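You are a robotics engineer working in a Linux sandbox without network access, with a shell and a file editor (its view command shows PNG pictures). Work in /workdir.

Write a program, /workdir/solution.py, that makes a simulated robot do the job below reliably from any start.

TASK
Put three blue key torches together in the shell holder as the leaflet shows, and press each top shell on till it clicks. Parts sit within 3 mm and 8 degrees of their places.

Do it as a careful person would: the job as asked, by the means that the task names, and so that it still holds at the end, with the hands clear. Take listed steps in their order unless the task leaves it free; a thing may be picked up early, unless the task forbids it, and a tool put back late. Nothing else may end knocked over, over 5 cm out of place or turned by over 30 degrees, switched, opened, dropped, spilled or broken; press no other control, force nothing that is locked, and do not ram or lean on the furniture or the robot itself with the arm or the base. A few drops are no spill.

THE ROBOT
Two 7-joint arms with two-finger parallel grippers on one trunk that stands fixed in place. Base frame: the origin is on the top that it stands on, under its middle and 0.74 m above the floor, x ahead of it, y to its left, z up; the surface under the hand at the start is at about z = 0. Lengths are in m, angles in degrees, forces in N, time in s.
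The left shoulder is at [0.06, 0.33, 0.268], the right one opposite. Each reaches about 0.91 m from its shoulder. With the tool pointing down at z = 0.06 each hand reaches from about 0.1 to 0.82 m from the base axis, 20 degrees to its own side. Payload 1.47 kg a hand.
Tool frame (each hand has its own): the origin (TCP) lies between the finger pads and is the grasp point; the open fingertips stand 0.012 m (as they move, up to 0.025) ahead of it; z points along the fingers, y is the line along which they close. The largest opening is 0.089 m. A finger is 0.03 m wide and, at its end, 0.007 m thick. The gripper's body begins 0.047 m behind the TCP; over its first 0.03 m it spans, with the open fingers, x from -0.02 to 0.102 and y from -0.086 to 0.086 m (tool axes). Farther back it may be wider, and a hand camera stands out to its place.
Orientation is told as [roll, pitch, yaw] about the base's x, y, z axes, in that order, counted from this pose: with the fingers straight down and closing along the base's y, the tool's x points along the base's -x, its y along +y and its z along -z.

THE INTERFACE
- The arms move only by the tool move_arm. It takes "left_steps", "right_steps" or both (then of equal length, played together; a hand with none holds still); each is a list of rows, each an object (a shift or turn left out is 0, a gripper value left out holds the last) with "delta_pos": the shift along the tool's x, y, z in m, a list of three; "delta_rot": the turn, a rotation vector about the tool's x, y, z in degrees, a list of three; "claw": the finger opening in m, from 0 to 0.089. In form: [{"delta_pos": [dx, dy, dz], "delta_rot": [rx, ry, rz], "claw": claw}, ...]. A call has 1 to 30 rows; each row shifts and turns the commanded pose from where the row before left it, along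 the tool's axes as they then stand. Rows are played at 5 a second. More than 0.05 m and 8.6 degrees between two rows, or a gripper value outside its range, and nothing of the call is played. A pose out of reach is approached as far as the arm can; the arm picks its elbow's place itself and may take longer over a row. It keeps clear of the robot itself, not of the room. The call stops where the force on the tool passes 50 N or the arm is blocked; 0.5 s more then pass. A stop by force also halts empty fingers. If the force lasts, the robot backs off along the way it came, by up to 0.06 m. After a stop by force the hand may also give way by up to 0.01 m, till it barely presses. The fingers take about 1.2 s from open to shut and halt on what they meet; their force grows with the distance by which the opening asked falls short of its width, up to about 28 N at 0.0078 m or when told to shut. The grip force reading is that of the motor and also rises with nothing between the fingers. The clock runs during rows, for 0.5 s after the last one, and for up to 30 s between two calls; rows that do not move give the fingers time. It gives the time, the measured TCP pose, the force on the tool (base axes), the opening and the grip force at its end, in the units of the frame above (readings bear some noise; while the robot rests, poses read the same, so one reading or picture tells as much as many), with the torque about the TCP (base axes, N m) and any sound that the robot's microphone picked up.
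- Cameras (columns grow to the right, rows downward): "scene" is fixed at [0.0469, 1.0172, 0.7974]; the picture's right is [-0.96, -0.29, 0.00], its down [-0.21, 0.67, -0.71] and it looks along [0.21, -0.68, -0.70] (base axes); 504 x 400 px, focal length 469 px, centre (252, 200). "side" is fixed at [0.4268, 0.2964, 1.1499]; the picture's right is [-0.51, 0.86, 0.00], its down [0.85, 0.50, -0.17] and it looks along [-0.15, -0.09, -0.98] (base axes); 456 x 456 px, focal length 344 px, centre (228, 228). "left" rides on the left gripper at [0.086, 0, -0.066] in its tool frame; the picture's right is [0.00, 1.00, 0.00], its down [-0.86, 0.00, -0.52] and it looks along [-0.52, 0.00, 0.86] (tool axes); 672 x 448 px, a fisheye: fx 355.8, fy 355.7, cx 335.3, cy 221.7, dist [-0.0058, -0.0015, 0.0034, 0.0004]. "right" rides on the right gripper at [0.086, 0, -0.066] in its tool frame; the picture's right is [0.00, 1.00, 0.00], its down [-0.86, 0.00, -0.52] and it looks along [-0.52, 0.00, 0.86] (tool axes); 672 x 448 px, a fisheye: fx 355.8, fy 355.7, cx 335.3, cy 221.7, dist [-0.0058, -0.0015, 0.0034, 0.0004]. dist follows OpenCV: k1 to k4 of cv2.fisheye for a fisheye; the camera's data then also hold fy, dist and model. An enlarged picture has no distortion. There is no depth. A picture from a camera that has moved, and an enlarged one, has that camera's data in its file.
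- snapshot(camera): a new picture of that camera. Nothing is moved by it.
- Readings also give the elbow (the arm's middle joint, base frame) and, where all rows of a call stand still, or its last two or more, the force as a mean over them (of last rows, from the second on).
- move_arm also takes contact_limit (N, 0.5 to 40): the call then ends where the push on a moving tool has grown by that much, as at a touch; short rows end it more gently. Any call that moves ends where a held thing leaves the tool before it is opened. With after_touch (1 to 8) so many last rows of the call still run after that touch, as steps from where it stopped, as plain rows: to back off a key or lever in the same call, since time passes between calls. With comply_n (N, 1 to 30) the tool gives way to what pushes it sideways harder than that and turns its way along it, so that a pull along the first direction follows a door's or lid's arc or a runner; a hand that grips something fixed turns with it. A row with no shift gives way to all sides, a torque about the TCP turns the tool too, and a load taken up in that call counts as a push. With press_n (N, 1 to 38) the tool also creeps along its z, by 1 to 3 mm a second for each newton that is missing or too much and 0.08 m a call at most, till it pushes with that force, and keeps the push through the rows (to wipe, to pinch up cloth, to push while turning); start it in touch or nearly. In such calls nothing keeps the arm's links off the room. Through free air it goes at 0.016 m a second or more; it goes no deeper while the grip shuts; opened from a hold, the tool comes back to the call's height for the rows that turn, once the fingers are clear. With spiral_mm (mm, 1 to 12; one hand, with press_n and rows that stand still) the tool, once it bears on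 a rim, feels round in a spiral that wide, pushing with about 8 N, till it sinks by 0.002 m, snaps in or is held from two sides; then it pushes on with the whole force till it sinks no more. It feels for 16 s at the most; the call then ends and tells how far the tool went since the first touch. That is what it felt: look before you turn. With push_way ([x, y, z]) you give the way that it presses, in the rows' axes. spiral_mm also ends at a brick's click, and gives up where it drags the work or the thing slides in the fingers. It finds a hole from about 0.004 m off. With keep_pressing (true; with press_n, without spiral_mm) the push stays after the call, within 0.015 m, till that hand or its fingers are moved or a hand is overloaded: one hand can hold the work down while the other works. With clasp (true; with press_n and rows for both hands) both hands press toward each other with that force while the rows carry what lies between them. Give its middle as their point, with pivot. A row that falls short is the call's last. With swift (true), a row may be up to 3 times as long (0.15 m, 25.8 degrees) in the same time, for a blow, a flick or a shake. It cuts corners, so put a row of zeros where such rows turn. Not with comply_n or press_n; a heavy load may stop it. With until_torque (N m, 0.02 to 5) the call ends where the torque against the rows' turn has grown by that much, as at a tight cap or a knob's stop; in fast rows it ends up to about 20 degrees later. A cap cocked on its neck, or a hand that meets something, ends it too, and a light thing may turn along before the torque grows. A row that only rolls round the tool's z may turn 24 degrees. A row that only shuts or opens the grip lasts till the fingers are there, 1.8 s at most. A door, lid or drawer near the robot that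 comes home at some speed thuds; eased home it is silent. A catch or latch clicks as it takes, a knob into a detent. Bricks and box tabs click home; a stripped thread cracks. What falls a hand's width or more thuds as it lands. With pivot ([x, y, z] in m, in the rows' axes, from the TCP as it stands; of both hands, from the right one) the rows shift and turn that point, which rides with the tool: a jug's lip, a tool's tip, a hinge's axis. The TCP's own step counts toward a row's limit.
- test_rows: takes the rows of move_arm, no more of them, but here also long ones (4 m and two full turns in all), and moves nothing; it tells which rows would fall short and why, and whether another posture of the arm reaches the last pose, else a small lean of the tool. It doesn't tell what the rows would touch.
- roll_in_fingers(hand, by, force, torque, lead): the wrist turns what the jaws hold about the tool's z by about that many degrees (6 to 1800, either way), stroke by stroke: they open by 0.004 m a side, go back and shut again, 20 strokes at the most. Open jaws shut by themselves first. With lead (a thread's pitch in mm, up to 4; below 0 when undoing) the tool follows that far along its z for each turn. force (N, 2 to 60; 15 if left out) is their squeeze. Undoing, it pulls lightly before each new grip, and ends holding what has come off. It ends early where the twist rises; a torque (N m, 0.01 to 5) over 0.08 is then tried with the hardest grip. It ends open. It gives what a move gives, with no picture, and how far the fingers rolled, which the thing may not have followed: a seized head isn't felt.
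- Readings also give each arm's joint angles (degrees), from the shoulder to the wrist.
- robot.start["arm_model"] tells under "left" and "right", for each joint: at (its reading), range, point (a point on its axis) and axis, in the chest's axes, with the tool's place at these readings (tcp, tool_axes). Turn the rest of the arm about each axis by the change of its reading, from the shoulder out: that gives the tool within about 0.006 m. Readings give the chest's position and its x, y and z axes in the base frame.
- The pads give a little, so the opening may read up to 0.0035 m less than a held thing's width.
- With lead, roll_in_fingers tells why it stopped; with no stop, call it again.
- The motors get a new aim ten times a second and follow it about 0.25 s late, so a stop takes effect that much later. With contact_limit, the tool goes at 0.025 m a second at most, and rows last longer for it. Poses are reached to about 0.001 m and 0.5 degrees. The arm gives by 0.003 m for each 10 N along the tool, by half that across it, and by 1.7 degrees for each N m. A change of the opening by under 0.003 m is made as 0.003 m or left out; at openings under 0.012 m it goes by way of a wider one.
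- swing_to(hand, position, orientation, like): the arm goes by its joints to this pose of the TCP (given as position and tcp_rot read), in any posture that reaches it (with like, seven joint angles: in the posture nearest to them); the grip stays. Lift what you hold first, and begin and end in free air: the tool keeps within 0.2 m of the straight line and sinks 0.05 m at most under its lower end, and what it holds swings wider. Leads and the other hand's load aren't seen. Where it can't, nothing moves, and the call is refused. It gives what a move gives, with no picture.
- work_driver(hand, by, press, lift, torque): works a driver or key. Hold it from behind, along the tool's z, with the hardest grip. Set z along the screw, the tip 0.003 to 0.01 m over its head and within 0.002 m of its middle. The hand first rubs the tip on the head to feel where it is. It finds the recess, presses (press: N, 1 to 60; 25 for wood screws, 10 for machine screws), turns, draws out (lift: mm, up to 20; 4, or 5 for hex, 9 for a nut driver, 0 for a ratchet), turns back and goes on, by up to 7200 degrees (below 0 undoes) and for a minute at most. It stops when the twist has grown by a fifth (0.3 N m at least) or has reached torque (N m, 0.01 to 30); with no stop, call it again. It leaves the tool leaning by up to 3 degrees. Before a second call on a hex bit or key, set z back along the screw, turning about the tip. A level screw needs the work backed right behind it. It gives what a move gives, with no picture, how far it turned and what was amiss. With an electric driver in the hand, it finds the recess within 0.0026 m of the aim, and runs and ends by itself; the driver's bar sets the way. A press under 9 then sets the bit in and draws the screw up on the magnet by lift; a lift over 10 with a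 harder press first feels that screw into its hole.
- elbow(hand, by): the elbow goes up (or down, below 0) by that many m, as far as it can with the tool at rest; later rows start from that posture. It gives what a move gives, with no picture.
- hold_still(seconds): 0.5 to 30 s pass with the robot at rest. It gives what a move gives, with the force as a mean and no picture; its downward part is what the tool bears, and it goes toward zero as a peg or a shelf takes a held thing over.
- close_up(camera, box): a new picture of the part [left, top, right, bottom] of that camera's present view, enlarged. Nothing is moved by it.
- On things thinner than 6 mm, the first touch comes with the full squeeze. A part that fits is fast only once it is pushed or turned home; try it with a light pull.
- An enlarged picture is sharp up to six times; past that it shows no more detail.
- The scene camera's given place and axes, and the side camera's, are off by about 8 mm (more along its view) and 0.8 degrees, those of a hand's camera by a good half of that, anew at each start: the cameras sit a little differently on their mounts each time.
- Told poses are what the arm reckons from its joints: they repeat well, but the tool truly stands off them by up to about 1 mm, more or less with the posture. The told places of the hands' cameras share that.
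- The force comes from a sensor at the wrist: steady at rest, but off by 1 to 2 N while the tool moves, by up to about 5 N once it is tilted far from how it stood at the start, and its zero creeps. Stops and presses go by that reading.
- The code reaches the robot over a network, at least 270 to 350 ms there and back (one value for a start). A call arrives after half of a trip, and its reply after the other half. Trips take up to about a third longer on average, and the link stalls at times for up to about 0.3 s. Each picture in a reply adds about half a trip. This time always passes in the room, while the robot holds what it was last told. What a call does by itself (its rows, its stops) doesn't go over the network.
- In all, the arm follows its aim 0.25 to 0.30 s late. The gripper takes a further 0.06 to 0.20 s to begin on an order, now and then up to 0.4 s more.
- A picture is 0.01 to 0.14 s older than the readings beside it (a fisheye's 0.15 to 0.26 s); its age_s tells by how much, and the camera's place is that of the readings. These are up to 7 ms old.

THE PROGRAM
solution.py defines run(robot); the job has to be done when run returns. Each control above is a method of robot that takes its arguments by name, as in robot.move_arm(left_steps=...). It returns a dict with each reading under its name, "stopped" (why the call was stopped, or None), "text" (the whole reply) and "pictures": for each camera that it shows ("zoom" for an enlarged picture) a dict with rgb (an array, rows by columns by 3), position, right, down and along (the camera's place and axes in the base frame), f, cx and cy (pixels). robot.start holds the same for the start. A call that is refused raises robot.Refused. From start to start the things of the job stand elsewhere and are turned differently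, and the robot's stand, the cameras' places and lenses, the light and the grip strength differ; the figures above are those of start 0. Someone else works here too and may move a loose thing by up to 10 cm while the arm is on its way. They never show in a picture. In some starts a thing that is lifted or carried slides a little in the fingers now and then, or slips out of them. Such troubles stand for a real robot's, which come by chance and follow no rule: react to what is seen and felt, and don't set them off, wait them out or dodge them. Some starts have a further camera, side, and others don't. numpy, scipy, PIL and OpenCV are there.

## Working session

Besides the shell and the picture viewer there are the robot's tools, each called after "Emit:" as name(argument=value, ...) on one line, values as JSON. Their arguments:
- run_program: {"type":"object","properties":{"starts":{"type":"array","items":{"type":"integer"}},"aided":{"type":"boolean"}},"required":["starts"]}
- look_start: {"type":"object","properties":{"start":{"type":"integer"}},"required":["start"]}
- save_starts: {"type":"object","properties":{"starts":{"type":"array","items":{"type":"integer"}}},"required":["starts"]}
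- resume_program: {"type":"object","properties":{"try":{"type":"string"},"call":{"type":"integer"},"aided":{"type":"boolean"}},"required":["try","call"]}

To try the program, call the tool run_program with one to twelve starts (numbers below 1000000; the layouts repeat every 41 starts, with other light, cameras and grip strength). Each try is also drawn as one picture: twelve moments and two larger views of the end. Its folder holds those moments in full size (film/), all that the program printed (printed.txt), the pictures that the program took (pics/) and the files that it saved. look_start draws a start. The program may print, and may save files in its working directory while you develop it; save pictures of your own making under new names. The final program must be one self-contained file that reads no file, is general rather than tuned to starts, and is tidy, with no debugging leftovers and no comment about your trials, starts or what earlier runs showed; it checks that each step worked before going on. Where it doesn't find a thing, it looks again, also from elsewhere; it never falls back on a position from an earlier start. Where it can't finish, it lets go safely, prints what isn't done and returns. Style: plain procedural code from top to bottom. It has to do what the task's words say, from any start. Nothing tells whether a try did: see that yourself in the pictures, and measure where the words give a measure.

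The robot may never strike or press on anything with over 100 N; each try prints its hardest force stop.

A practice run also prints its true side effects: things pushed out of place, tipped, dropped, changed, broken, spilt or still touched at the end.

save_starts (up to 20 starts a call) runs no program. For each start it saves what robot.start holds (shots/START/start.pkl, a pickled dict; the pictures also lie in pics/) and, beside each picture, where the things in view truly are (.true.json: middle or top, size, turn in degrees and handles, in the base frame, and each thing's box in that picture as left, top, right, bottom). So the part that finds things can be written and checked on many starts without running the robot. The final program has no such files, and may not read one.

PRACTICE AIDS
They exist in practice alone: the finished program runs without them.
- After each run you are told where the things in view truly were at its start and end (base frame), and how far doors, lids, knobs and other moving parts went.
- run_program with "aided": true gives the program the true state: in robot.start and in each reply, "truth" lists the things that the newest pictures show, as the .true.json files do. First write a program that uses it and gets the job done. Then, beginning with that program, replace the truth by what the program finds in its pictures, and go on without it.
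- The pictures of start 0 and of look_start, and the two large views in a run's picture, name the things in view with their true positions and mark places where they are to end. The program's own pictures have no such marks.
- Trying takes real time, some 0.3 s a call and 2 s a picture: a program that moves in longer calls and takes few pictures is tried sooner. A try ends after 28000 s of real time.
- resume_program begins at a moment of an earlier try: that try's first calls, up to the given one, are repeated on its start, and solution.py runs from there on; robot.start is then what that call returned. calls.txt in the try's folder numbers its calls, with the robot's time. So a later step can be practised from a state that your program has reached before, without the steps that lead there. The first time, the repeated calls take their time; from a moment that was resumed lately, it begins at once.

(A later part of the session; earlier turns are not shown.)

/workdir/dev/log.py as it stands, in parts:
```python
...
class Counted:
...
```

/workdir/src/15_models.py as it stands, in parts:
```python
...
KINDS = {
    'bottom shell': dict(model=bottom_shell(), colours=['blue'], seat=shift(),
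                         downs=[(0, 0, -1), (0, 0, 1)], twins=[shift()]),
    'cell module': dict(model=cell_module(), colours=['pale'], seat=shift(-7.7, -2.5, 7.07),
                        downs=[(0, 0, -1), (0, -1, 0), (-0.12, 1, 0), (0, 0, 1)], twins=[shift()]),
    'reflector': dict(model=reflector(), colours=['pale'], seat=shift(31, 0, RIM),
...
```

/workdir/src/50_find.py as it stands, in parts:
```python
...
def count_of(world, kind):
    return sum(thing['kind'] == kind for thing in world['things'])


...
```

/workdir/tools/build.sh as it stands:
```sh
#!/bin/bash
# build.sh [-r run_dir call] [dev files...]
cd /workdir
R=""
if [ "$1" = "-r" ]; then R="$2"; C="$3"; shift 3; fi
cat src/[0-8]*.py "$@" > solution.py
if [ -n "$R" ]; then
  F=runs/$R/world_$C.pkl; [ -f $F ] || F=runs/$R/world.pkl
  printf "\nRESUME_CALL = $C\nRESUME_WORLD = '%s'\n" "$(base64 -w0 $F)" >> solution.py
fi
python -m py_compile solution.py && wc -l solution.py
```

View /workdir/runs/092_start33/film.png

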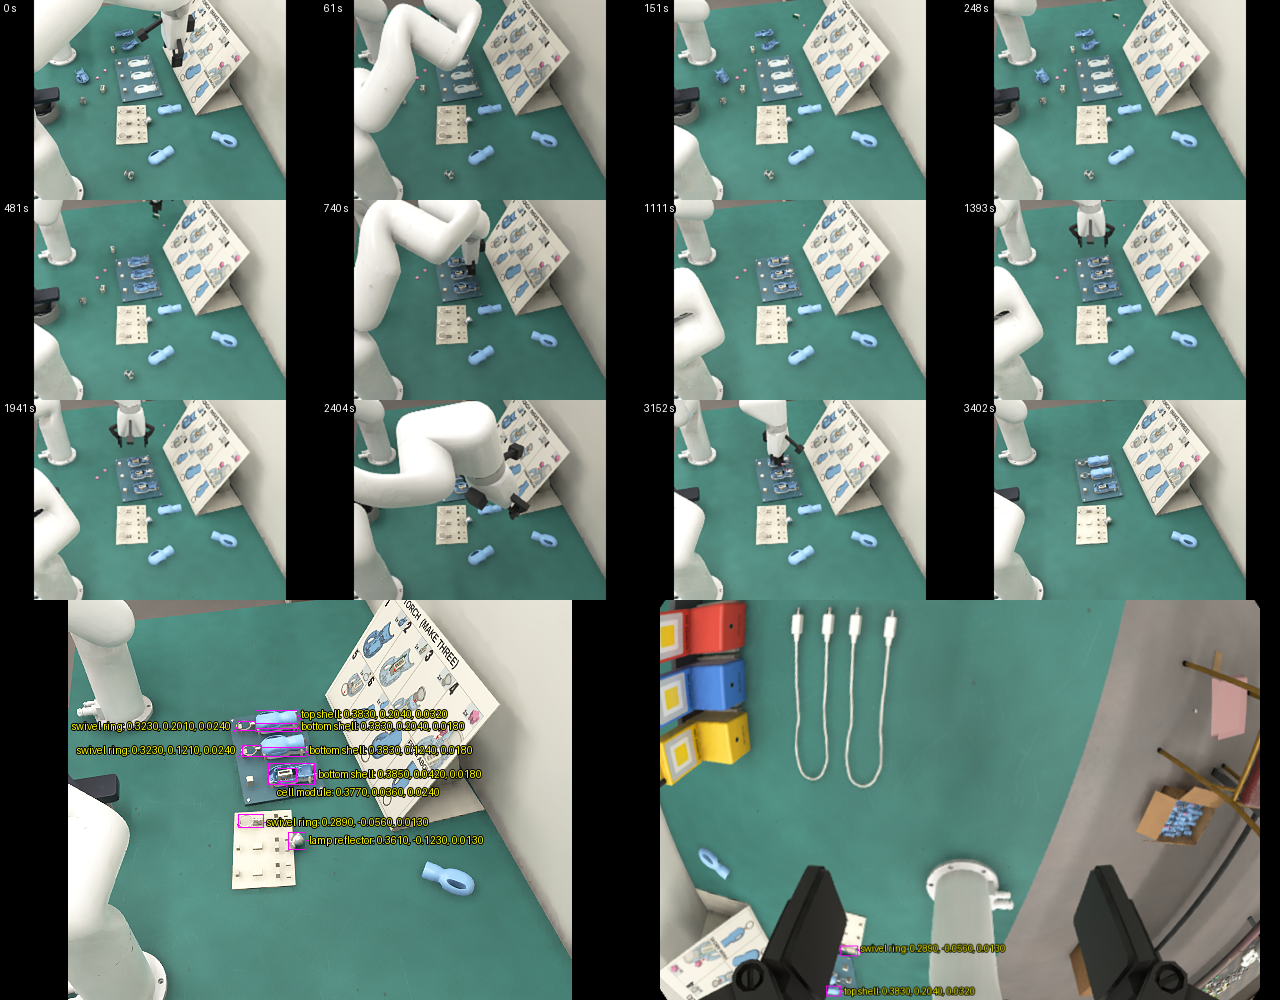

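View /workdir/runs/092_start34/film.png

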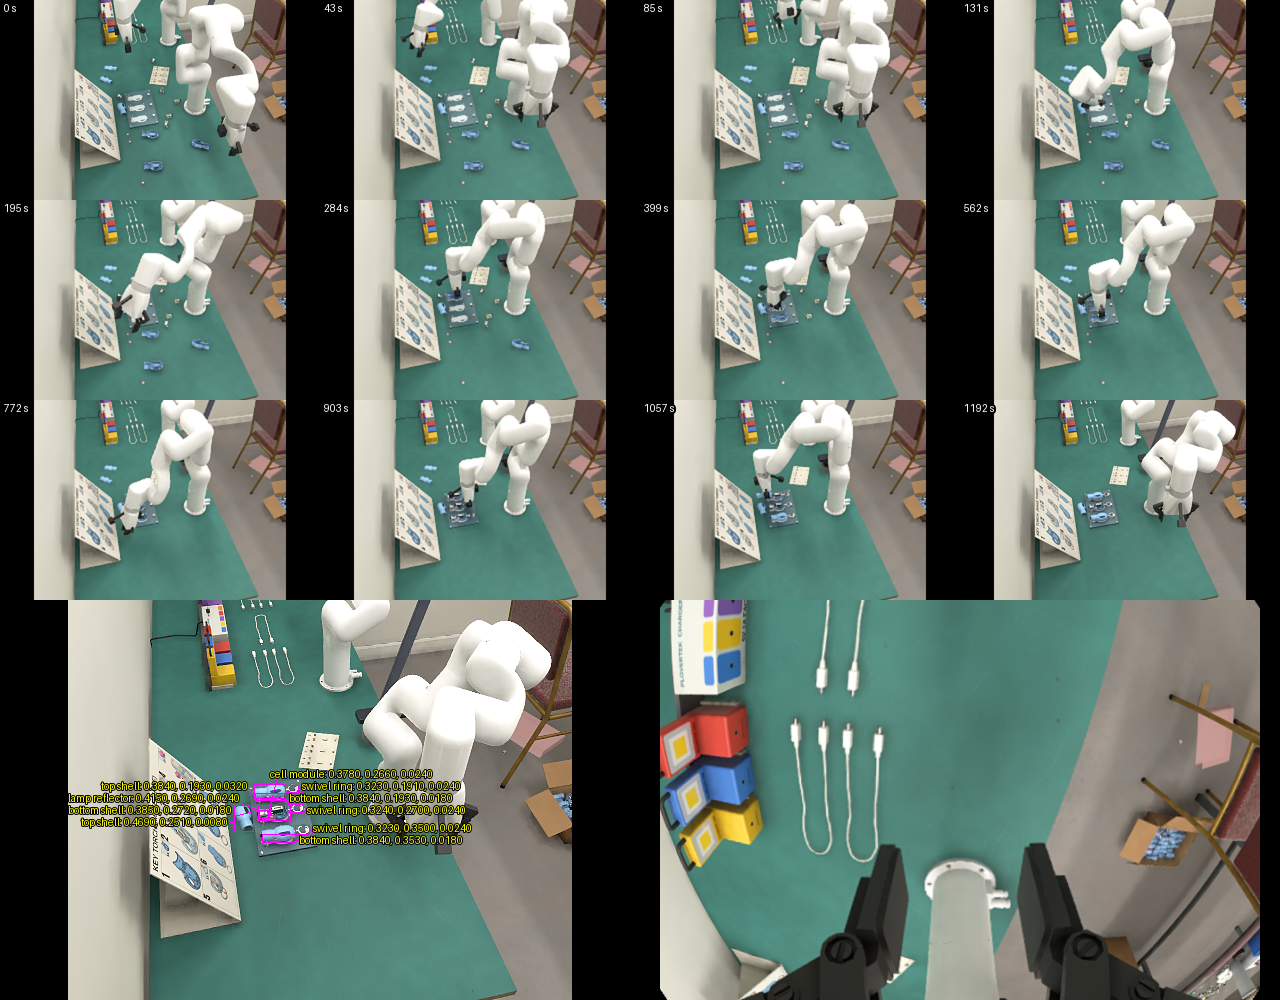

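```bash
cd /workdir; cat dev/stock.py; cat tools/vis.py; cat tools/see.py; cat src/15_models.py src/30_motion.py src/40_look.py
```

```text
def run(robot):
    t = time.process_time()
    world = take_stock(robot)
    save_world(world)
    print({k: count_of(world, k) for k in KINDS}, time.process_time() - t)
import sys,glob,pickle
sys.path.insert(0,'/workdir/tools')
from montage import montage
for f in sorted(glob.glob('/workdir/src/[0-8]*.py')): exec(compile(open(f).read(),f,'exec'))
def load(run): return pickle.load(open(glob.glob(f'/workdir/runs/{run}*/shots.pkl')[0],'rb'))
def oldview(s):
    he=np.load(f"/workdir/tools/he0_{s['hand']}.npy")[:6]
    A=np.stack([s['right'],s['down'],s['along']],1); U,_,V=np.linalg.svd(A); T=np.eye(4); T[:3,:3]=U@V; T[:3,3]=np.array(s['position'])*1000
    img=cv2.GaussianBlur(s['rgb'].astype(np.float32),(0,0),1.0)
    return dict(f=s['f'],centre=np.array([s['cx'],s['cy']])-0.5,told=T,pose=T@pose_from(he),image=img,rgb=s['rgb'],faint=2.5,screens=np.zeros((0,3,3)))
def draw(view,items,scale=1.0,crop=True,flip=True):
    im=cv2.resize(np.ascontiguousarray(view['rgb'][:,:,::-1]),None,fx=scale,fy=scale,interpolation=cv2.INTER_CUBIC); allp=[]
    for k,(model,T) in enumerate(items):
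        pts,n=edge_samples(model,T,view,2000)
        uv=(pixels(view,apply(T,pts))+0.5)*scale-0.5; allp.append(uv)
        for u in uv: cv2.circle(im,(int(u[0]*16),int(u[1]*16)),10,[(0,0,255),(0,255,255),(255,0,255)][k%3],-1,cv2.LINE_AA,4)
    allp=np.vstack(allp)
    if crop and len(allp):
        lo=np.maximum(allp.min(0)-15,0).astype(int); hi=(allp.max(0)+15).astype(int); im=im[lo[1]:hi[1],lo[0]:hi[0]]
    return np.ascontiguousarray(im[::-1,::-1]) if flip else im
def tile(ims,cols,w,h=None,labels=None,out='/workdir/v/m.png'):
    h=h or w; o=[]
    for im in ims:
        k=min(w/im.shape[1],h/im.shape[0]); r=cv2.resize(im,(max(1,int(im.shape[1]*k)),max(1,int(im.shape[0]*k))),interpolation=cv2.INTER_AREA if k<1 else cv2.INTER_CUBIC)
        z=np.zeros((h,w,3),np.uint8); z[:r.shape[0],:r.shape[1]]=r; o.append(z)
    cv2.imwrite(out,montage(o,cols,(w,h),labels))
def shapefit(build,p0,psig,views,T0,spreads=(1.2,0.7,0.4,-1,0.3,0.2,0.15,0.12),count=2500,vsig=(0.5,0.5,0.4,0.1,0.1,0.15),gsig=(2,2,.3,.3,.3,2)):
    """fit shape parameters together with one common and one per-view pose"""
    p0=np.array(p0,float); p=p0.copy(); g=np.zeros(6); x=np.zeros((len(views),6)); nv=len(views)
    free=False
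    for spread in spreads:
        if spread<0: free=True; continue
        m=build(p); dm=[build(p+d)['points'] for d in 0.01*np.eye(len(p))]
        J=[];PL=[];SU=[]
        for i,v in enumerate(views):
            pl=lambda g,xi: inverse(v['pose'])@T0@pose_from(g)@pose_from(xi)
            T=pl(g,x[i]); pts,n=edge_samples(m,T,v,count)
            a,b=m['points'][m['edges'][:,0]],m['points'][m['edges'][:,1]]; ab=b-a
            ks=[];ts=[]
            for q in pts:
                t=np.clip(((q-a)*ab).sum(1)/((ab*ab).sum(1)+1e-12),0,1); k=norm(a+ab*t[:,None]-q).argmin(); ks.append(k); ts.append(t[k])
            ks=np.array(ks); ts=np.array(ts)[:,None]; at=lambda P:P[m['edges'][ks,0]]*(1-ts)+P[m['edges'][ks,1]]*ts
            seen=apply(T,pts); grain=np.median(seen[:,2])/v['f']; sp=pixels(v,seen)
            off=lambda T,P:((pixels(v,apply(T,P))-sp)*n).sum(1)*grain
            places,sure=edge_offers(v,sp,n,int(2.5*spread/grain)+2)
            j=np.zeros((len(pts),len(p)+6+6*nv))
            for k in range(len(p)): j[:,k]=off(T,at(dm[k]))/0.01
            for k,d in enumerate(0.01*np.eye(6)): j[:,len(p)+k]=off(pl(g+d,x[i]),pts)/0.01; j[:,len(p)+6+6*i+k]=off(pl(g,x[i]+d),pts)/0.01
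            J.append(j);PL.append(places*grain);SU.append(sure)
        J=np.vstack(J);PL=np.vstack(PL);SU=np.vstack(SU)
        z0=np.r_[p-p0,g,x.ravel()]; z=z0.copy(); lee=np.r_[(psig if free else 1e-4)*np.ones(len(p)),gsig,np.tile(vsig,nv)]
        for width in np.geomspace(spread,max(0.45*spread,0.08),10):
            mi=PL-(J@(z-z0))[:,None]; vo=SU*np.exp(-.5*(mi/width)**2); found=vo.max(1).mean(); vo/=vo.sum(1,keepdims=True)+0.25
            tr=0.3/(0.03+0.5*width)**2
            z+=np.linalg.solve(tr*(J.T*vo.sum(1))@J+np.diag(1/lee**2),tr*J.T@(vo*mi).sum(1)-z/lee**2)
        p=p0+z[:len(p)]; g=z[len(p):len(p)+6]; x=z[len(p)+6:].reshape(nv,6)
    print('found',round(found,3),'g',np.round(g,2)); print(np.round(x,2))
    return p,[inverse(v['pose'])@T0@pose_from(g)@pose_from(x[i]) for i,v in enumerate(views)]
np.set_printoptions(suppress=True,linewidth=160)
def rect(view,T,F,ext,res=0.04,grid=2):
    """picture of the plane z=0 of frame F (in the model's frame); T is the model in the camera's frame"""
    us=np.arange(ext[0],ext[1],res); vs=np.arange(ext[3],ext[2],-res); U,W=np.meshgrid(us,vs)
    uv=pixels(view,apply(T@F,np.stack([U,W,0*U],-1))).astype(np.float32)
    im=cv2.remap(np.ascontiguousarray(view['rgb'][:,:,::-1]),uv,None,cv2.INTER_CUBIC); o=im.copy()
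    for u in range(int(np.ceil(ext[0]/grid))*grid,int(ext[1])+1,grid):
        x=int(round((u-ext[0])/res)); cv2.line(o,(x,0),(x,len(vs)),(0,255,255),1); cv2.putText(im,str(u),(x+2,12),0,0.45,(0,0,255),1,cv2.LINE_AA)
    for v in range(int(np.ceil(ext[2]/grid))*grid,int(ext[3])+1,grid):
        y=int(round((ext[3]-v)/res)); cv2.line(o,(0,y),(len(us),y),(0,255,255),1); cv2.putText(im,str(v),(2,y-2),0,0.45,(0,0,255),1,cv2.LINE_AA)
    return cv2.addWeighted(im,0.8,o,0.2,0)
import json,os,re
def picview(f,gap=88.9):
    p=json.load(open(f[:-4]+'.json')); p['rgb']=cv2.imread(f)[:,:,::-1]
    M=shift(86.3,0,-65.9)@turn(-24.4,-24.4,87.6)
    v=view_from(dict(pose=camera_pose(p)@inverse(M),eye=M,gap=gap),p); v['rgb']=p['rgb']; return v
def runpics(run,start,pat='*'): return sorted(glob.glob(f'/workdir/runs/{run}_start{start}/pics/{pat}.png'))
def truth(n):
    d={}
    for f in glob.glob(f'/workdir/shots/{n}/pics/*.true.json'):
        j=json.load(open(f))
        for t in (j if isinstance(j,list) else j.get('things',j)): d[(t['name'],tuple(t['centre']))]=t
    return list(d.values())
def trace(*a): print(*a)
np.set_printoptions(precision=2)
def runview(run,start,k,eye=None):
    d=f'/workdir/runs/{run}_start{start}'; m=pickle.load(open(d+'/meta.pkl','rb'))[k]
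    fs=[f for f in sorted(glob.glob(d+'/pics/*.png'),key=lambda f:int(os.path.basename(f).split('_')[0])) if not os.path.basename(f).startswith('000_')]
    f=fs[k+len(fs)-len(pickle.load(open(d+'/meta.pkl','rb')))]
    p=json.load(open(f[:-4]+'.json')); p['rgb']=cv2.imread(f)[:,:,::-1]; assert abs(p['f']-m['f'])<0.2
    v=view_from(dict(m,eye=m['eye'] if eye is None else eye),p); v['rgb']=p['rgb']; return v
def runworld(run,start): return pickle.load(open(f'/workdir/runs/{run}_start{start}/world.pkl','rb'))
def save_hunt(*a): pass
exec(open('/workdir/tools/vis.py').read())
run,s=sys.argv[1],int(sys.argv[2]); ks=[int(k) for k in sys.argv[3:]]
ims=[np.ascontiguousarray(runview(run,s,k)['rgb'][:,:,::-1]) for k in ks]
tile(ims,min(len(ks),3),400,labels=[str(k) for k in ks])
for k in ks: print(k,six_of(runview(run,s,k)['tool']@DOWN).round(0))


# ------------------------------------------------------------------ the parts, as measured in close pictures

RIM = 16.0
PLATE = 8.0
BOARD = 4.0
NEST_PITCH = 80.0
ON_TRAY = 12.7

# Sections of a shell: x, its two sides at the rim and its depth, before its side and back are cut flat.
SECTIONS = np.array([
    (-43.8, -1.0, 4.3, 2.6), (-43.4, -3.6, 6.8, 3.8), (-42.7, -6.2, 9.65, 5.65), (-41.5, -9.0, 12.4, 7.7),
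    (-39.5, -12.1, 15.45, 9.9), (-37, -14.65, 18.05, 11.9), (-34, -16.95, 20.3, 13.6), (-31, -18.7, 21.95, 14.75),
    (-28, -20.0, 23.2, 15.65), (-24, -21.2, 24.4, 16.45), (-19, -21.9, 25.2, 17.15), (-13, -22.2, 25.5, 17.45),
    (-7, -21.9, 25.25, 17.3), (-2, -21.15, 24.5, 16.7), (2, -20.1, 23.4, 15.8), (5, -18.8, 22.15, 15.0),
    (8, -17.15, 20.45, 13.9), (11, -15.0, 18.2, 13.2), (13, -14.05, 16.2, 13.5), (15, -14.1, 14.3, 13.65),
    (18, -14.6, 14.6, 14.4), (22, -15.5, 15.5, 15.3), (26, -16.3, 16.3, 16.1), (43.5, -16.35, 16.35, 16.15),
    (44.2, -15.75, 15.75, 15.8)])
FLAT_SIDE = -18.9
OUTLINE = np.vstack([SECTIONS[::-1, [0, 2]], SECTIONS[:, [0, 1]]])
OUTLINE[:, 1] = 0.55 * np.logaddexp(OUTLINE[:, 1] / 0.55, FLAT_SIDE / 0.55)
HOLE = circle(1) * [13.83, 4.18] + [-15.0, 14.0] - np.outer(2 * circle(1)[:, 0] ** 2 - 1, [0, 0.56])
NOTCH = shift(7.4, 15.26, 12.0) @ turn(z=-38.5)
ALONG_X = turn(y=90)


def inset(line, by):
    along = np.gradient(line, axis=0)
    return line + by * along[:, ::-1] * [-1, 1] / norm(along)[:, None]


def dome(sense):
    """A shell's outside; sense is 1 for the top shell and -1 for the bottom one."""
    x, low, high, depth = SECTIONS.T[:, :, None]
    power = np.interp(x, [8, 18], [0.9, 0.99])
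    across, up = circle(1, 32)[:17].T
    y = (high + low + (high - low) * np.sign(across) * np.abs(across) ** power) / 2
    y = 0.55 * np.logaddexp(y / 0.55, FLAT_SIDE / 0.55)
    z = -0.55 * np.logaddexp(-depth * np.abs(up) ** power / 0.55, -16.15 / 0.55)
    return loft(np.stack([x + 0 * y, y, RIM + sense * z], -1), closed=False)


def lip(x, sense):
    return moved(shift(z=RIM) @ ALONG_X, wire(circle(12.42)[:13, ::-1] * [-sense, 1], x, False))


def bottom_shell():
    inner, collar = inset(OUTLINE, 1.57), inset(HOLE, -1.57)
    inner[[1, -2], 0] = 42.6
    pieces = [dome(-1), lip(44.2, -1), lip(42.65, -1)]
    pieces += [wire(part, RIM, False) for part in (inner[1:6], inner[9:24], inner[26:-1])]
    pieces += [wire(HOLE, RIM), wire(collar, RIM)]
    pieces += [box(x - 1.55, x + 1.55, y, y + 2, 7, 13.05) for x in (-21.03, -3.11) for y in (-13.64, 2.93)]
    pieces += [box(-28.8, -26.84, -9.0, 0.95, 7, 13.05), box(11.77, 13.6, -4, 4, 7, 13.05),
               box(17.26, 19.33, -4.95, 4.95, 7, 14.1), box(-36.4, -34.6, -3, 6.3, 11.7, 15.6)]
    pieces += [box(19.7, 24.3, y, y + 2.94, 11, 14.1) for y in (-12.8, 9.86)]
    pieces += [moved(NOTCH, box(x, x + 3.45, -3.5, -1.65, 0, 3.5)) for x in (-6.45, 3.0)]
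    post = lathe([(12, 2.73), (RIM, 2.73), (RIM, 1.07), (18.4, 1.07), (19.2, 0.5)], 10)
    return mesh(pieces + [moved(shift(x, y), post) for x, y in ((15.92, 9.35), (15.92, -9.35), (-34.43, -7.98))])


def top_shell():
    return mesh([dome(1), lip(44.2, 1)])


def cell_module():
    return mesh([box(-18.4, 10.1, -8.8, 3.46, 0, 17.85), box(-18.9, 19.1, 3.46, 5.09, 0, 17.85),
                 box(11.6, 17.6, 5.09, 7.9, 6, 11.85), wire(rectangle(-15, 6.65, -5, 1.45), 17.85),
                 moved(shift(14.6, 0, 9) @ turn(x=-90), lathe([(7.9, 1.8), (9.15, 1.8)], 10))])


def reflector():
    profile = [(-11, 8.75), (-10.19, 9.56), (-8.41, 9.56), (-8.41, 5.66), (-5.88, 5.66), (-3, 8.21), (0.5, 10.35),
               (4, 11.98), (7.28, 12.86), (7.28, 13.88), (10.75, 13.88), (10.75, 12.53), (-4.9, 3.0)]
    return mesh([moved(ALONG_X, lathe(profile))])


def button():
    rings = [wire(rounded(-2.77, 2.77, -2.02, 2.02, radius), y)[0]
             for y, radius in ((-0.09, 1.76), (4.24, 1.76), (5.12, 1.52), (5.76, 0.88), (6.0, 0.15))]
    return mesh([box(-2.45, 2.45, -5.9, -2.19, 0, 7.55), box(-6.56, 6.56, -2.19, -0.09, 0, 7.55),
                 moved(shift(z=3.78) @ turn(x=-90), loft(rings, caps=True))])


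def swivel_ring():
    loop = [(-1.02, 13.1), (-1.02, 14.6), (-0.7, 14.9), (0.7, 14.9), (1.02, 14.6), (1.02, 13.1), (-1.02, 13.1)]
    barrel = [(3.82, 2.62), (6.86, 4.24), (13.96, 4.24), (14.85, 3.35), (14.85, 1.94), (18.81, 1.94),
              (18.81, 3.35), (19.7, 4.24), (22.07, 4.24), (22.96, 3.35)]
    return mesh([moved(shift(-8.2), lathe(loop, 32, False)), moved(ALONG_X, lathe(barrel, 16))])


def holder(nests):
    """The printed outlines on the plate, whose top is z = 0."""
    lines = inset(OUTLINE, 0.08), inset(HOLE, 0.15)
    return mesh([wire(line + [0, k * NEST_PITCH], 0) for k in nests for line in lines])


def finger():
    """A pad and its backing; the origin is at the middle of the tip, and y points away from the other finger."""
    return mesh([moved(turn(x=90), prism(rounded(-11.87, 11.87, -35.23, -3.57, 2.85), -2.09, 0.04)),
                 moved(turn(x=90), prism(rounded(-12.76, 12.76, -36.24, -2.69, 2.96), -7.08, -2.09))])


def leaflet():
    """The corners of the leaning card and of its foot; its front edge lies along y."""
    return np.array([(x, y, z) for y in (-212, 212) for x, z in ((0, 0), (150, 265), (190, 0))], float)


def holder_body():
    """Points on the plate, and on the pins and blocks that stand round the nests."""
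    places = [(-39.5, 19), (-39.5, -15.8), (35.5, 19.3), (35.5, -19.3), (47.5, 13.3), (47.5, -13.3)]
    nest = np.vstack([prism(circle(3, 8) + place, 8, 16)[0] for place in places] + [BLOCK])
    return np.vstack([grid((-99, 62), (-129, 129), (0, 0))] + [nest + [0, k * NEST_PITCH, 0] for k in (-1, 0, 1)])


# For each kind of part, in the leaflet's order: its mesh, its colours, its place in the torch, the directions
# that can point down as it rests (the usual one first), and the turns that leave its shape as it is.
KINDS = {
    'bottom shell': dict(model=bottom_shell(), colours=['blue'], seat=shift(),
                         downs=[(0, 0, -1), (0, 0, 1)], twins=[shift()]),
    'cell module': dict(model=cell_module(), colours=['pale'], seat=shift(-7.7, -2.5, 7.07),
                        downs=[(0, 0, -1), (0, -1, 0), (-0.12, 1, 0), (0, 0, 1)], twins=[shift()]),
    'reflector': dict(model=reflector(), colours=['pale'], seat=shift(31, 0, RIM),
                      downs=[(-0.25, 0, -1), (1, 0, 0), (-1, 0, 0)], twins=[turn(x=a) for a in range(0, 360, 30)]),
    'button': dict(model=button(), colours=['pink'], seat=NOTCH @ shift(0, 1.44, 0.1),
                   downs=[(0, 0, -1), (0, -1, 0), (0, 1, 0), (1, 0.45, 0)], twins=[shift(), shift(z=7.55) @ turn(y=180)]),
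    'swivel ring': dict(model=swivel_ring(), colours=['tray', 'pale'], seat=shift(-60.2, 1.65, RIM),
                        downs=[(-0.107, 0, -1)], twins=[shift(), turn(x=180)]),
    'top shell': dict(model=top_shell(), colours=['blue'], seat=shift(),
                      downs=[(0, 0, -1), (0, 0, 1)], twins=[shift()]),
}
HOLDER = holder((-1, 0, 1))
NEST = holder((0,))
BLOCK = grid((-86, -74), (-5, 8), (0, 15))
HOLDER_BODY = holder_body()
TRAY = np.vstack([grid((-31, 77), (-29, 29), (0, BOARD)), grid((-25, -19), (-5, 5), (8, 11.7)),
                  grid((3, 20), (-6, 6), (8.5, 8.5)), grid((43, 50), (-12.5, 12.5), (8, 17)),
                  grid((61, 70), (-13.5, 13.5), (8, 8))])




# ------------------------------------------------------------------ moving an arm

DOWN = np.diag([-1.0, 1.0, -1.0, 1.0])
WRIST = (0, 0, -247)
WIDEST = 88.9
FELL_SHORT = 'fell short'


def hand_pose(x, y, z, yaw, pitch=0.0):
    return shift(x, y, z) @ turn(z=yaw) @ turn(y=pitch) @ DOWN


def note(arm, reply):
    """Keep the readings of a reply, and return why its call was stopped."""
    hand = arm['hand']
    angles = Rotation.from_euler('xyz', reply[hand + '_tcp_rot'], degrees=True).as_rotvec(degrees=True)
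    arm['pose'] = shift(*np.multiply(reply[hand + '_position'], 1000)) @ turn(*angles) @ DOWN
    arm['gap'] = 1000 * reply[hand + '_finger_gap']
    arm['force'] = np.array(reply.get(hand + '_mean force', reply[hand + '_contact_force']))
    arm['joints'] = reply[hand + '_joint angles']
    arm['text'] = reply.get('text', '')
    return reply.get('stopped')


def polar(arm, pose):
    """A tool pose as the wrist's radius and bearing from the shoulder, the height, the twist and two angles of lean.

    The twist runs from 0 to 360, and the wrist can't pass from one end to the other.
    """
    x, y, _ = apply(pose, WRIST) - arm['shoulder']
    bearing = np.degrees(np.arctan2(y, x))
    axis = np.cross([0, 0, -1], pose[:3, 2])
    lean = axis * np.degrees(np.arctan2(norm(axis), -pose[2, 2])) / (norm(axis) + 1e-12)
    yaw = yaw_of(turn(*-lean) @ pose @ DOWN)
    return np.r_[np.hypot(x, y), bearing, pose[2, 3], (yaw - bearing) % 360, apply(turn(z=-yaw), lean)[:2]]


def unpolar(arm, radius, bearing, height, twist, roll=0.0, pitch=0.0):
    attitude = turn(z=twist) @ turn(roll, pitch) @ DOWN
    x, y, _ = apply(attitude, WRIST)
    return shift(*arm['shoulder'][:2]) @ turn(z=bearing) @ shift(radius - x, -y, height) @ attitude


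def path(arm, goals, step=40.0, start=None):
    """Poses round the shoulder through the goals, near enough to each other to be rows."""
    a = polar(arm, arm['pose'] if start is None else start)
    if start is None:
        a[3] += 360 * np.trunc((180 + arm['side'] * arm['joints'][6] - a[3]) / 270)
    poses = []
    for goal in goals:
        b = polar(arm, goal)
        d = b - a
        length = 10 * norm(np.diff([unpolar(arm, *(a + d * k / 10))[:3, 3] for k in range(11)], axis=0)).max()
        count = int(max(length / step, (abs(d[1] + d[3]) + norm(d[4:])) / 7.6) + 0.999) or 1
        poses += [unpolar(arm, *(a + d * (k + 1) / count)) for k in range(count)]
        a = b
    return poses


def rows_through(start, poses):
    steps = [six_of(inverse(a) @ b) for a, b in zip([start] + poses, poses)]
    return [{'delta_pos': (s[:3] / 1000).tolist(), 'delta_rot': s[3:].tolist()} for s in steps]


def play(arm, rows, **options):
    stopped = note(arm, arm['robot'].move_arm(**{arm['hand'] + '_steps': rows}, **options))
    if stopped:
        arm['aim'] = arm['pose']
    return stopped


def move(arm, goals, step=40.0, claw=None, **options):
    """Go through the goals, and return what stopped the hand, if anything.

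    Of a small miss at the end, the next move makes up half, as the rest is scatter.
    """
    while goals:
        poses = path(arm, goals, step)
        poses, goals = poses[:30], poses[30:]
        rows = rows_through(arm['aim'], poses)
        if claw is not None:
            rows[0]['claw'] = claw / 1000
        stopped = play(arm, rows, **options)
        miss = six_of(inverse(poses[-1]) @ arm['pose'])
        if not stopped and ('out of reach' in arm['text'] and norm(miss) > 2 or norm(miss) > 8):
            stopped = FELL_SHORT
        arm['aim'] = arm['pose'] if stopped or np.abs(miss).max() > 1.5 else poses[-1] @ pose_from(miss / 2)
        if stopped:
            return stopped
    return None


def set_fingers(arm, claw):
    return play(arm, [{'claw': claw / 1000}, {}])


def raised(pose, by):
    return shift(z=by) @ pose


def at_height(pose, height):
    return raised(pose, height - pose[2, 3])


def tip_ahead(gap):
    """How far the fingertips stand ahead of the TCP at this opening."""
    return np.sqrt(55 ** 2 - (gap / 2 - 9) ** 2) - 29.8


# ------------------------------------------------------------------ taking pictures


def camera_pose(picture):
    pose = shift(*np.multiply(picture['position'], 1000))
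    axes = np.stack([picture['right'], picture['down'], picture['along']], 1)
    pose[:3, :3] = Rotation.from_matrix(axes).as_matrix()
    return pose


def lens_of(picture):
    lens = dict(f=picture['f'], centre=np.array([picture['cx'], picture['cy']]) - 0.5,
                size=np.array(np.shape(picture['rgb'])[1::-1]))
    if picture.get('model') == 'fisheye':
        lens['dist'] = np.array(picture['dist'])
    return lens


def finger_pose(gap, yaw):
    return turn(z=yaw) @ shift(0, gap / 2, tip_ahead(gap))


def finger_screens(gap):
    """Triangles, in the tool's frame, that hide what the fingers hide."""
    sections = [(0.6, 16.3, 7.6), (-8, 16.3, 9), (-45, 16.5, 17), (-75, 24, 45)]
    points, faces, _ = loft([wire(rectangle(-x, x, -0.3, y), z)[0] for z, x, y in sections], caps=True)
    return np.vstack([apply(finger_pose(gap, yaw), points)[faces] for yaw in (0, 180)])


def outlook(arm, tool):
    """Where the camera is, and what the fingers hide, with the tool at this pose."""
    return dict(arm=arm, tool=tool, pose=tool @ arm['eye'],
                screens=apply(inverse(arm['eye']), finger_screens(arm['gap'])))


def screened(view, things):
    """The same view, knowing what these things hide."""
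    models = [(inverse(view['pose']) @ thing['pose'], KINDS[thing['kind']]['model']) for thing in things]
    return dict(view, screens=np.vstack([view['screens']] + [apply(p, m['points'])[m['faces']] for p, m in models]))


def view_from(arm, picture):
    image = cv2.GaussianBlur(np.asarray(picture['rgb'], np.float32), (0, 0), 0.6 if 'dist' in picture else 1.0)
    noise = np.median(norm(image[::3, 2::3] - image[::3, :-2:3])) / 2
    return dict(outlook(arm, arm['pose']), **lens_of(picture), image=image, faint=1.0 + 2 * noise)


def wide_view(arm):
    return view_from(arm, arm['robot'].snapshot(camera=arm['hand'])['pictures'][arm['hand']])


def close_view(arm, points, margin=4.0):
    """An enlarged picture that holds these points of the base frame."""
    seen = apply(inverse(arm['pose'] @ arm['eye']), points)
    spots = pixels(arm['lens'], seen)
    room = margin * arm['lens']['f'] / norm(seen).min()
    middle = np.clip((spots.min(0) + spots.max(0)) / 2, 20, arm['lens']['size'] - 20)
    half = max(np.ptp(spots, axis=0).max() / 2 + room, 30)
    box = np.r_[np.maximum(middle - half, 0), np.minimum(middle + half, arm['lens']['size'])]
    reply = arm['robot'].close_up(camera=arm['hand'], box=[int(edge) for edge in box])
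    return view_from(arm, reply['pictures']['zoom'])


def new_arm(robot, hand):
    side = 1 if hand == 'left' else -1
    arm = dict(robot=robot, hand=hand, side=side, parked=False, load=np.zeros((0, 3)), failed=[],
               shoulder=np.array([60.0, 330.0 * side, 268.0]))
    note(arm, robot.start)
    picture = robot.snapshot(camera=hand)['pictures'][hand]
    arm['eye'] = inverse(arm['pose']) @ camera_pose(picture)
    arm['lens'] = lens_of(picture)
    arm['aim'] = arm['pose']
    return arm
```

```bash
cd /workdir; cat src/20_fit.py src/10_mesh.py; tools/build.sh dev/log.py dev/stock.py
```

```text
# ------------------------------------------------------------------ fitting meshes to pictures


def pixels(view, points):
    """Where points of the camera's frame show in the picture."""
    x, y, z = np.moveaxis(points, -1, 0)
    if 'dist' not in view:
        z = np.maximum(z, 1.0)
        return np.stack([view['f'] * x / z, view['f'] * y / z], -1) + view['centre']
    radius = np.hypot(x, y) + 1e-9
    angle = np.arctan2(radius, z)
    scale = view['f'] * angle * np.polyval(np.r_[view['dist'][::-1], 1], np.minimum(angle, 1.3) ** 2) / radius
    return np.stack([x * scale, y * scale], -1) + view['centre']


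def cross2(a, b):
    return a[..., 0] * b[..., 1] - a[..., 1] * b[..., 0]


def hidden(points, triangles):
    """Which points lie behind one of the triangles; all in the camera's frame."""
    triangles = triangles[(triangles[..., 2] > 5).all(1)]
    spots = points[:, :2] / points[:, 2:]
    corners = triangles[..., :2] / triangles[..., 2:]
    inside = ((spots[:, None] >= corners.min(1)) & (spots[:, None] <= corners.max(1))).all(2)
    i, k = np.nonzero(inside)
    arms = corners[k] - spots[i, None]
    shares = cross2(np.roll(arms, -1, 1), np.roll(arms, -2, 1))
    shares /= shares.sum(1, keepdims=True) + 1e-15
    behind = (shares > -1e-6).all(1) & ((shares / triangles[k, :, 2]).sum(1) * (points[i, 2] - 0.6) > 1)
    return np.bincount(i[behind], minlength=len(points)) > 0


def in_picture(view, points):
    """Which points of the camera's frame lie within the picture."""
    spots = pixels(view, points)
    return ((spots > 4) & (spots < view['size'] - 5)).all(-1) & (points[..., 2] > 20)


def share_in_sight(view, points):
    seen = apply(inverse(view['pose']), points)
    seen = seen[in_picture(view, seen)]
    return np.sum(~hidden(seen, view['screens'])) / len(points)


def edge_samples(model, pose, view, count):
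    """Points along the model's edges that the camera sees, and the edges' normals in the picture.

    pose is the model's place in the camera's frame.
    """
    points = apply(pose, model['points'])
    spots = pixels(view, points)
    a, b = model['edges'].T
    along = spots[b] - spots[a]
    sides = [cross2(along, spots[w] - spots[a]) for w in model['wings'].T]
    length = np.cumsum(norm(along) * (model['sharp'] | (sides[0] * sides[1] > 0)))
    at = (np.arange(count) + 0.5) * length[-1] / count
    k = np.searchsorted(length, at)
    share = ((length[k] - at) / norm(along[k]))[:, None]
    seen = points[a[k]] * share + points[b[k]] * (1 - share)
    good = in_picture(view, seen)
    good[good] = ~hidden(seen[good], np.vstack([points[model['faces']], view['screens']]))
    normals = along[k, ::-1] * [1, -1] / norm(along[k])[:, None]
    return apply(inverse(pose), seen[good]), normals[good]


def lookup(image, spots):
    """The image's values at fractional pixels; spots has three or more axes."""
    flat = spots.reshape(spots.shape[0], -1, 2).astype(np.float32)
    values = cv2.remap(image, flat, None, cv2.INTER_LINEAR, borderMode=cv2.BORDER_REPLICATE)
    return values.reshape(spots.shape[:-1] + image.shape[2:])


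def edge_strength(view, slope):
    """From 0 to 1, how surely this change of colour per pixel is an edge."""
    return slope ** 2 / (slope ** 2 + view['faint'] ** 2)


def edge_offers(view, spots, normals, reach):
    """The strongest edges along each normal: how many pixels away, and how sure."""
    steps = np.arange(-reach - 2, reach + 3)
    beside = np.arange(-4, 5, 2)[:, None] * (normals[:, None, ::-1] * [1, -1])
    lines = spots[:, None, None] + steps[:, None, None] * normals[:, None, None] + beside[:, None]
    colours = lookup(view['image'], lines).mean(2)
    slope = norm(colours[:, 2:] - colours[:, :-2]) / 2
    left, middle, right = slope[:, :-2], slope[:, 1:-1], slope[:, 2:]
    peaks = np.where((middle > left) & (middle >= right), middle, 0)
    places = steps[2:-2] + np.clip(0.5 * (left - right) / np.minimum(left + right - 2 * middle, -1e-6), -1, 1)
    best = np.argsort(-peaks, 1)[:, :4]
    return np.take_along_axis(places, best, 1), edge_strength(view, np.take_along_axis(peaks, best, 1))


def fit(model, views, place, values, leeway, spreads=(1.0, 0.4, 0.15), count=900):
    """Change the values till the model's edges lie on the pictures' edges.

    place(values, view) is the model's pose in that camera's frame. leeway is how far each
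    value may stray from 0, and spreads how far off the edges may lie in each round.
    Returns the values and the share of the edges that was found.
    """
    values = np.array(values, float)
    found = 0.0
    finest = 0.8 * norm(apply(place(values, views[0]), middle_of(model))) / views[0]['f']
    for spread in np.maximum(spreads, finest):
        sets = []
        for view in views:
            pose = place(values, view)
            points, normals = edge_samples(model, pose, view, count)
            if len(points) < 20:
                continue
            seen = apply(pose, points)
            grain = np.median(seen[:, 2]) / view['f']
            spots = pixels(view, seen)
            places, sure = edge_offers(view, spots, normals, int(2.5 * spread / grain) + 2)
            sets.append((view, points, normals * grain, spots, places * grain, sure))
        if not sets:
            return values, 0.0
        places, sure = (np.vstack([s[k] for s in sets]) for k in (4, 5))

        def offsets(v):
            return np.concatenate([((pixels(view, apply(place(v, view), points)) - spots) * normals).sum(1)
                                   for view, points, normals, spots, _, _ in sets])

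        start = values.copy()
        base = offsets(start)
        slopes = np.stack([(offsets(start + d) - base) / 0.01 for d in 0.01 * np.eye(len(start))], 1)
        for width in np.geomspace(spread, max(0.45 * spread, 0.1), 12):
            misses = places - (slopes @ (values - start))[:, None]
            votes = sure * np.exp(-0.5 * (misses / width) ** 2)
            found = votes.max(1).mean()
            votes /= votes.sum(1, keepdims=True) + 0.25
            trust = 60 * len(sets) / len(votes) / (0.03 + 0.5 * width) ** 2
            normal = trust * (slopes.T * votes.sum(1)) @ slopes + np.diag(1 / np.square(leeway))
            values += np.linalg.solve(normal, trust * slopes.T @ (votes * misses).sum(1) - values / np.square(leeway))
    return values, found


def refine(model, views, pose, leeway, spreads=(1.0, 0.4, 0.15), axes=None, count=900):
    """The pose near this one that fits best, and the share of the edges found.

    leeway is along and about the axes, which are level and follow the model's x unless given.
    """
    frame = turn(z=yaw_of(pose)) if axes is None else axes.copy()
    frame[:3, 3] = apply(pose, middle_of(model))
    rest = inverse(frame) @ pose
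    values, found = fit(model, views, lambda v, view: inverse(view['pose']) @ frame @ pose_from(v) @ rest,
                        np.zeros(6), np.array(leeway, float), spreads, count)
    return frame @ pose_from(values) @ rest, found


def best_fit(model, views, guesses, leeway, axes=None):
    """The best of the fits that begin at these guesses; of two alike, the one nearer to the first guess."""
    def merit(result):
        return result[1] - 0.005 * sum(gap_between(guesses[0], result[0]))

    rough = [refine(model, views, guess, leeway, (1.5, 0.8, 0.4, 0.25), axes, 250) for guess in guesses]
    rough = sorted(rough, key=merit)[-3:]
    return max((refine(model, views, pose, leeway, (0.6, 0.3, 0.15), axes) for pose, _ in rough), key=merit)


def overhead(view, middle, half, grain):
    """The same picture as a camera at its place would take it straight down.

    It shows a square round the middle, with grain mm to a pixel at the middle's height.
    """
    place = view['pose'][:3, 3]
    steps = np.arange(-half, half + grain / 2, grain)
    ground = middle + np.stack(np.broadcast_arrays(steps, -steps[:, None], 0.0), -1)
    seen = apply(inverse(view['pose']), ground)
    spots = pixels(view, seen)
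    coarser = grain * view['f'] / norm(middle - place)
    image = cv2.GaussianBlur(view['image'], (0, 0), max(0.5 * coarser - 0.4, 0.01))
    free = np.ones(image.shape[:2], np.uint8)
    for triangle in view['screens']:
        cv2.fillConvexPoly(free, np.rint(pixels(view, triangle)).astype(np.int32), 0)
    shown = in_picture(view, seen) & (lookup(free, spots) > 0)
    pose = shift(*place) @ turn(x=180)
    return dict(f=(place[2] - middle[2]) / grain, centre=((place - ground[0, 0]) * [1, -1, 0])[:2] / grain,
                image=lookup(image, spots), faint=view['faint'] + 3, pose=pose, ground=ground, shown=shown,
                size=np.array(shown.shape), screens=apply(inverse(pose) @ view['pose'], view['screens']))


def search(model, view, guess, reach, swing, count=3):
    """The poses that match best among those within reach mm and swing degrees of the guess."""
    middle, size = apply(guess, middle_of(model)), size_of(model)
    grain = max(0.25 + size / 60, 0.8 * norm(middle - view['pose'][:3, 3]) / view['f'])
    span = int(reach / grain) + 1
    top = overhead(view, middle, 1.4 * size + reach + 4 * grain, grain)
    slopes = np.stack([cv2.Sobel(top['image'], cv2.CV_32F, *d) / 8 for d in ((1, 0), (0, 1))], -1)
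    whole = norm(norm(slopes)) + 1e-6
    maps = []
    for normal in circle(1, 24)[:12]:
        slope = norm(slopes @ normal)
        match = edge_strength(top, slope) * (slope / whole) ** 6 * top['shown']
        maps.append(np.pad(cv2.GaussianBlur(match, (0, 0), 0.8), span))
    windows = np.lib.stride_tricks.sliding_window_view(np.array(maps), (2 * span + 1,) * 2, (1, 2))
    turns = int(swing / np.degrees(2 * grain / size))
    poses = [shift(*middle) @ turn(z=yaw) @ shift(*-middle) @ guess
             for yaw in np.linspace(-swing, swing, 2 * turns + 3)]
    scores = np.zeros((len(poses),) + windows.shape[3:])
    for pose, score in zip(poses, scores):
        seen = inverse(top['pose']) @ pose
        points, normals = edge_samples(model, seen, top, 240)
        columns, rows = np.rint(pixels(top, apply(seen, points))).astype(int).T
        bins = np.rint(np.arctan2(normals[:, 1], normals[:, 0]) * 12 / np.pi).astype(int) % 12
        score += windows[bins, rows, columns].sum(0) / (len(bins) + 10)
    peaks = np.flatnonzero(scores == ndimage.maximum_filter(scores, (7, 9, 9), mode='nearest'))
    best = np.unravel_index(peaks[np.argsort(-scores.flat[peaks])[:count]], scores.shape)
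    return [shift((column - span) * grain, (span - row) * grain) @ poses[k] for k, row, column in zip(*best)]


def locate(model, view, guess, reach, swing, leeway, count=3):
    """Search, then fit: poses with the share of the edges found, the best first."""
    spreads = np.geomspace(0.4 + size_of(model) / 50, 0.2, 3)
    fits = [refine(model, [view], pose, leeway, spreads) for pose in search(model, view, guess, reach, swing, count)]
    return sorted(fits, key=lambda result: -result[1])
# ------------------------------------------------------------------ meshes


def loft(rings, closed=True, caps=False):
    """A surface through rows of points, as vertices, triangles and wires."""
    rings = np.asarray(rings, float)
    index = np.arange(rings.size // 3).reshape(rings.shape[:2])
    a = index if closed else index[:, :-1]
    b = np.roll(index, -1, 1)[:, :a.shape[1]]
    faces = [np.stack([a[:-1], b[:-1], b[1:]], -1), np.stack([a[:-1], b[1:], a[1:]], -1)]
    if caps:
        faces += [np.stack([np.full(len(r) - 2, r[0]), r[1:-1], r[2:]], -1) for r in index[[0, -1]]]
    return rings.reshape(-1, 3), np.vstack([f.reshape(-1, 3) for f in faces]), np.zeros((0, 2), int)


def wire(line, z, closed=True):
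    """A level line that shows as an edge and hides nothing."""
    a = np.arange(len(line) - (not closed))
    return np.c_[line, np.full(len(line), z)], np.zeros((0, 3), int), np.c_[a, (a + 1) % len(line)]


def moved(pose, piece):
    return (apply(pose, piece[0]),) + piece[1:]


def rectangle(x0, x1, y0, y1):
    return np.array([(x0, y0), (x1, y0), (x1, y1), (x0, y1)], float)


def circle(radius, count=24):
    angles = np.arange(count) * 2 * np.pi / count
    return radius * np.c_[np.cos(angles), np.sin(angles)]


def rounded(x0, x1, y0, y1, radius):
    """The outline at this distance round a rectangle."""
    angles = np.radians(np.arange(16) // 4 * 90 + np.arange(16) % 4 * 30)
    return np.repeat(rectangle(x1, x0, y1, y0), 4, 0) + radius * np.c_[np.cos(angles), np.sin(angles)]


def grid(*ranges):
    """Points all over a box, at most 8 mm apart."""
    axes = [np.linspace(a, b, int(np.ceil((b - a) / 8)) + 1) for a, b in ranges]
    return np.stack(np.meshgrid(*axes), -1).reshape(-1, 3)


def prism(line, z0, z1):
    return loft([wire(line, z)[0] for z in (z0, z1)], caps=True)


def box(x0, x1, y0, y1, z0, z1):
    return prism(rectangle(x0, x1, y0, y1), z0, z1)


def lathe(profile, count=24, caps=True):
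    """A body round the z axis, from (z, radius) pairs."""
    return loft([wire(circle(r, count), z)[0] for z, r in profile], caps=caps)


def mesh(pieces):
    """Join pieces, list each edge with the two vertices that face it, and strew a cloud of points over the edges."""
    starts = np.cumsum([0] + [len(p[0]) for p in pieces])
    points = np.vstack([p[0] for p in pieces])
    faces = np.vstack([p[1] + s for p, s in zip(pieces, starts)])
    facing = {tuple(w + s): [] for p, s in zip(pieces, starts) for w in p[2]}
    for face in faces:
        for k in range(3):
            facing.setdefault(tuple(sorted(np.delete(face, k))), []).append(face[k])
    edges = np.array(list(facing))
    wings = np.array([w if len(w) == 2 else e for e, w in facing.items()])
    along = points[edges[:, 1]] - points[edges[:, 0]]
    n0, n1 = (np.cross(along, points[w] - points[edges[:, 0]]) for w in wings.T)
    sharp = -(n0 * n1).sum(1) <= np.cos(np.radians(50)) * norm(n0) * norm(n1)
    cloud = np.vstack([np.linspace(a, b, int(norm(b - a)) + 2) for a, b in points[edges]])
    cloud = cloud[np.unique(np.rint(cloud / [2, 2, 1]), axis=0, return_index=True)[1]]
    return dict(points=points, faces=faces, edges=edges, wings=wings, sharp=sharp, cloud=cloud)


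def middle_of(model):
    return (model['points'].min(0) + model['points'].max(0)) / 2


def size_of(model):
    return norm(model['points'] - middle_of(model)).max()
2027 solution.py
```

```bash
cd /workdir; cat > dev/stock.py <<'E'

_run = run
def assemble(world): pass
def finish(world): print({k: count_of(world, k) for k in KINDS})
def run(robot):
    _run(Counted(robot))
E
tools/build.sh dev/log.py dev/stock.py
```

```text
2027 solution.py
```

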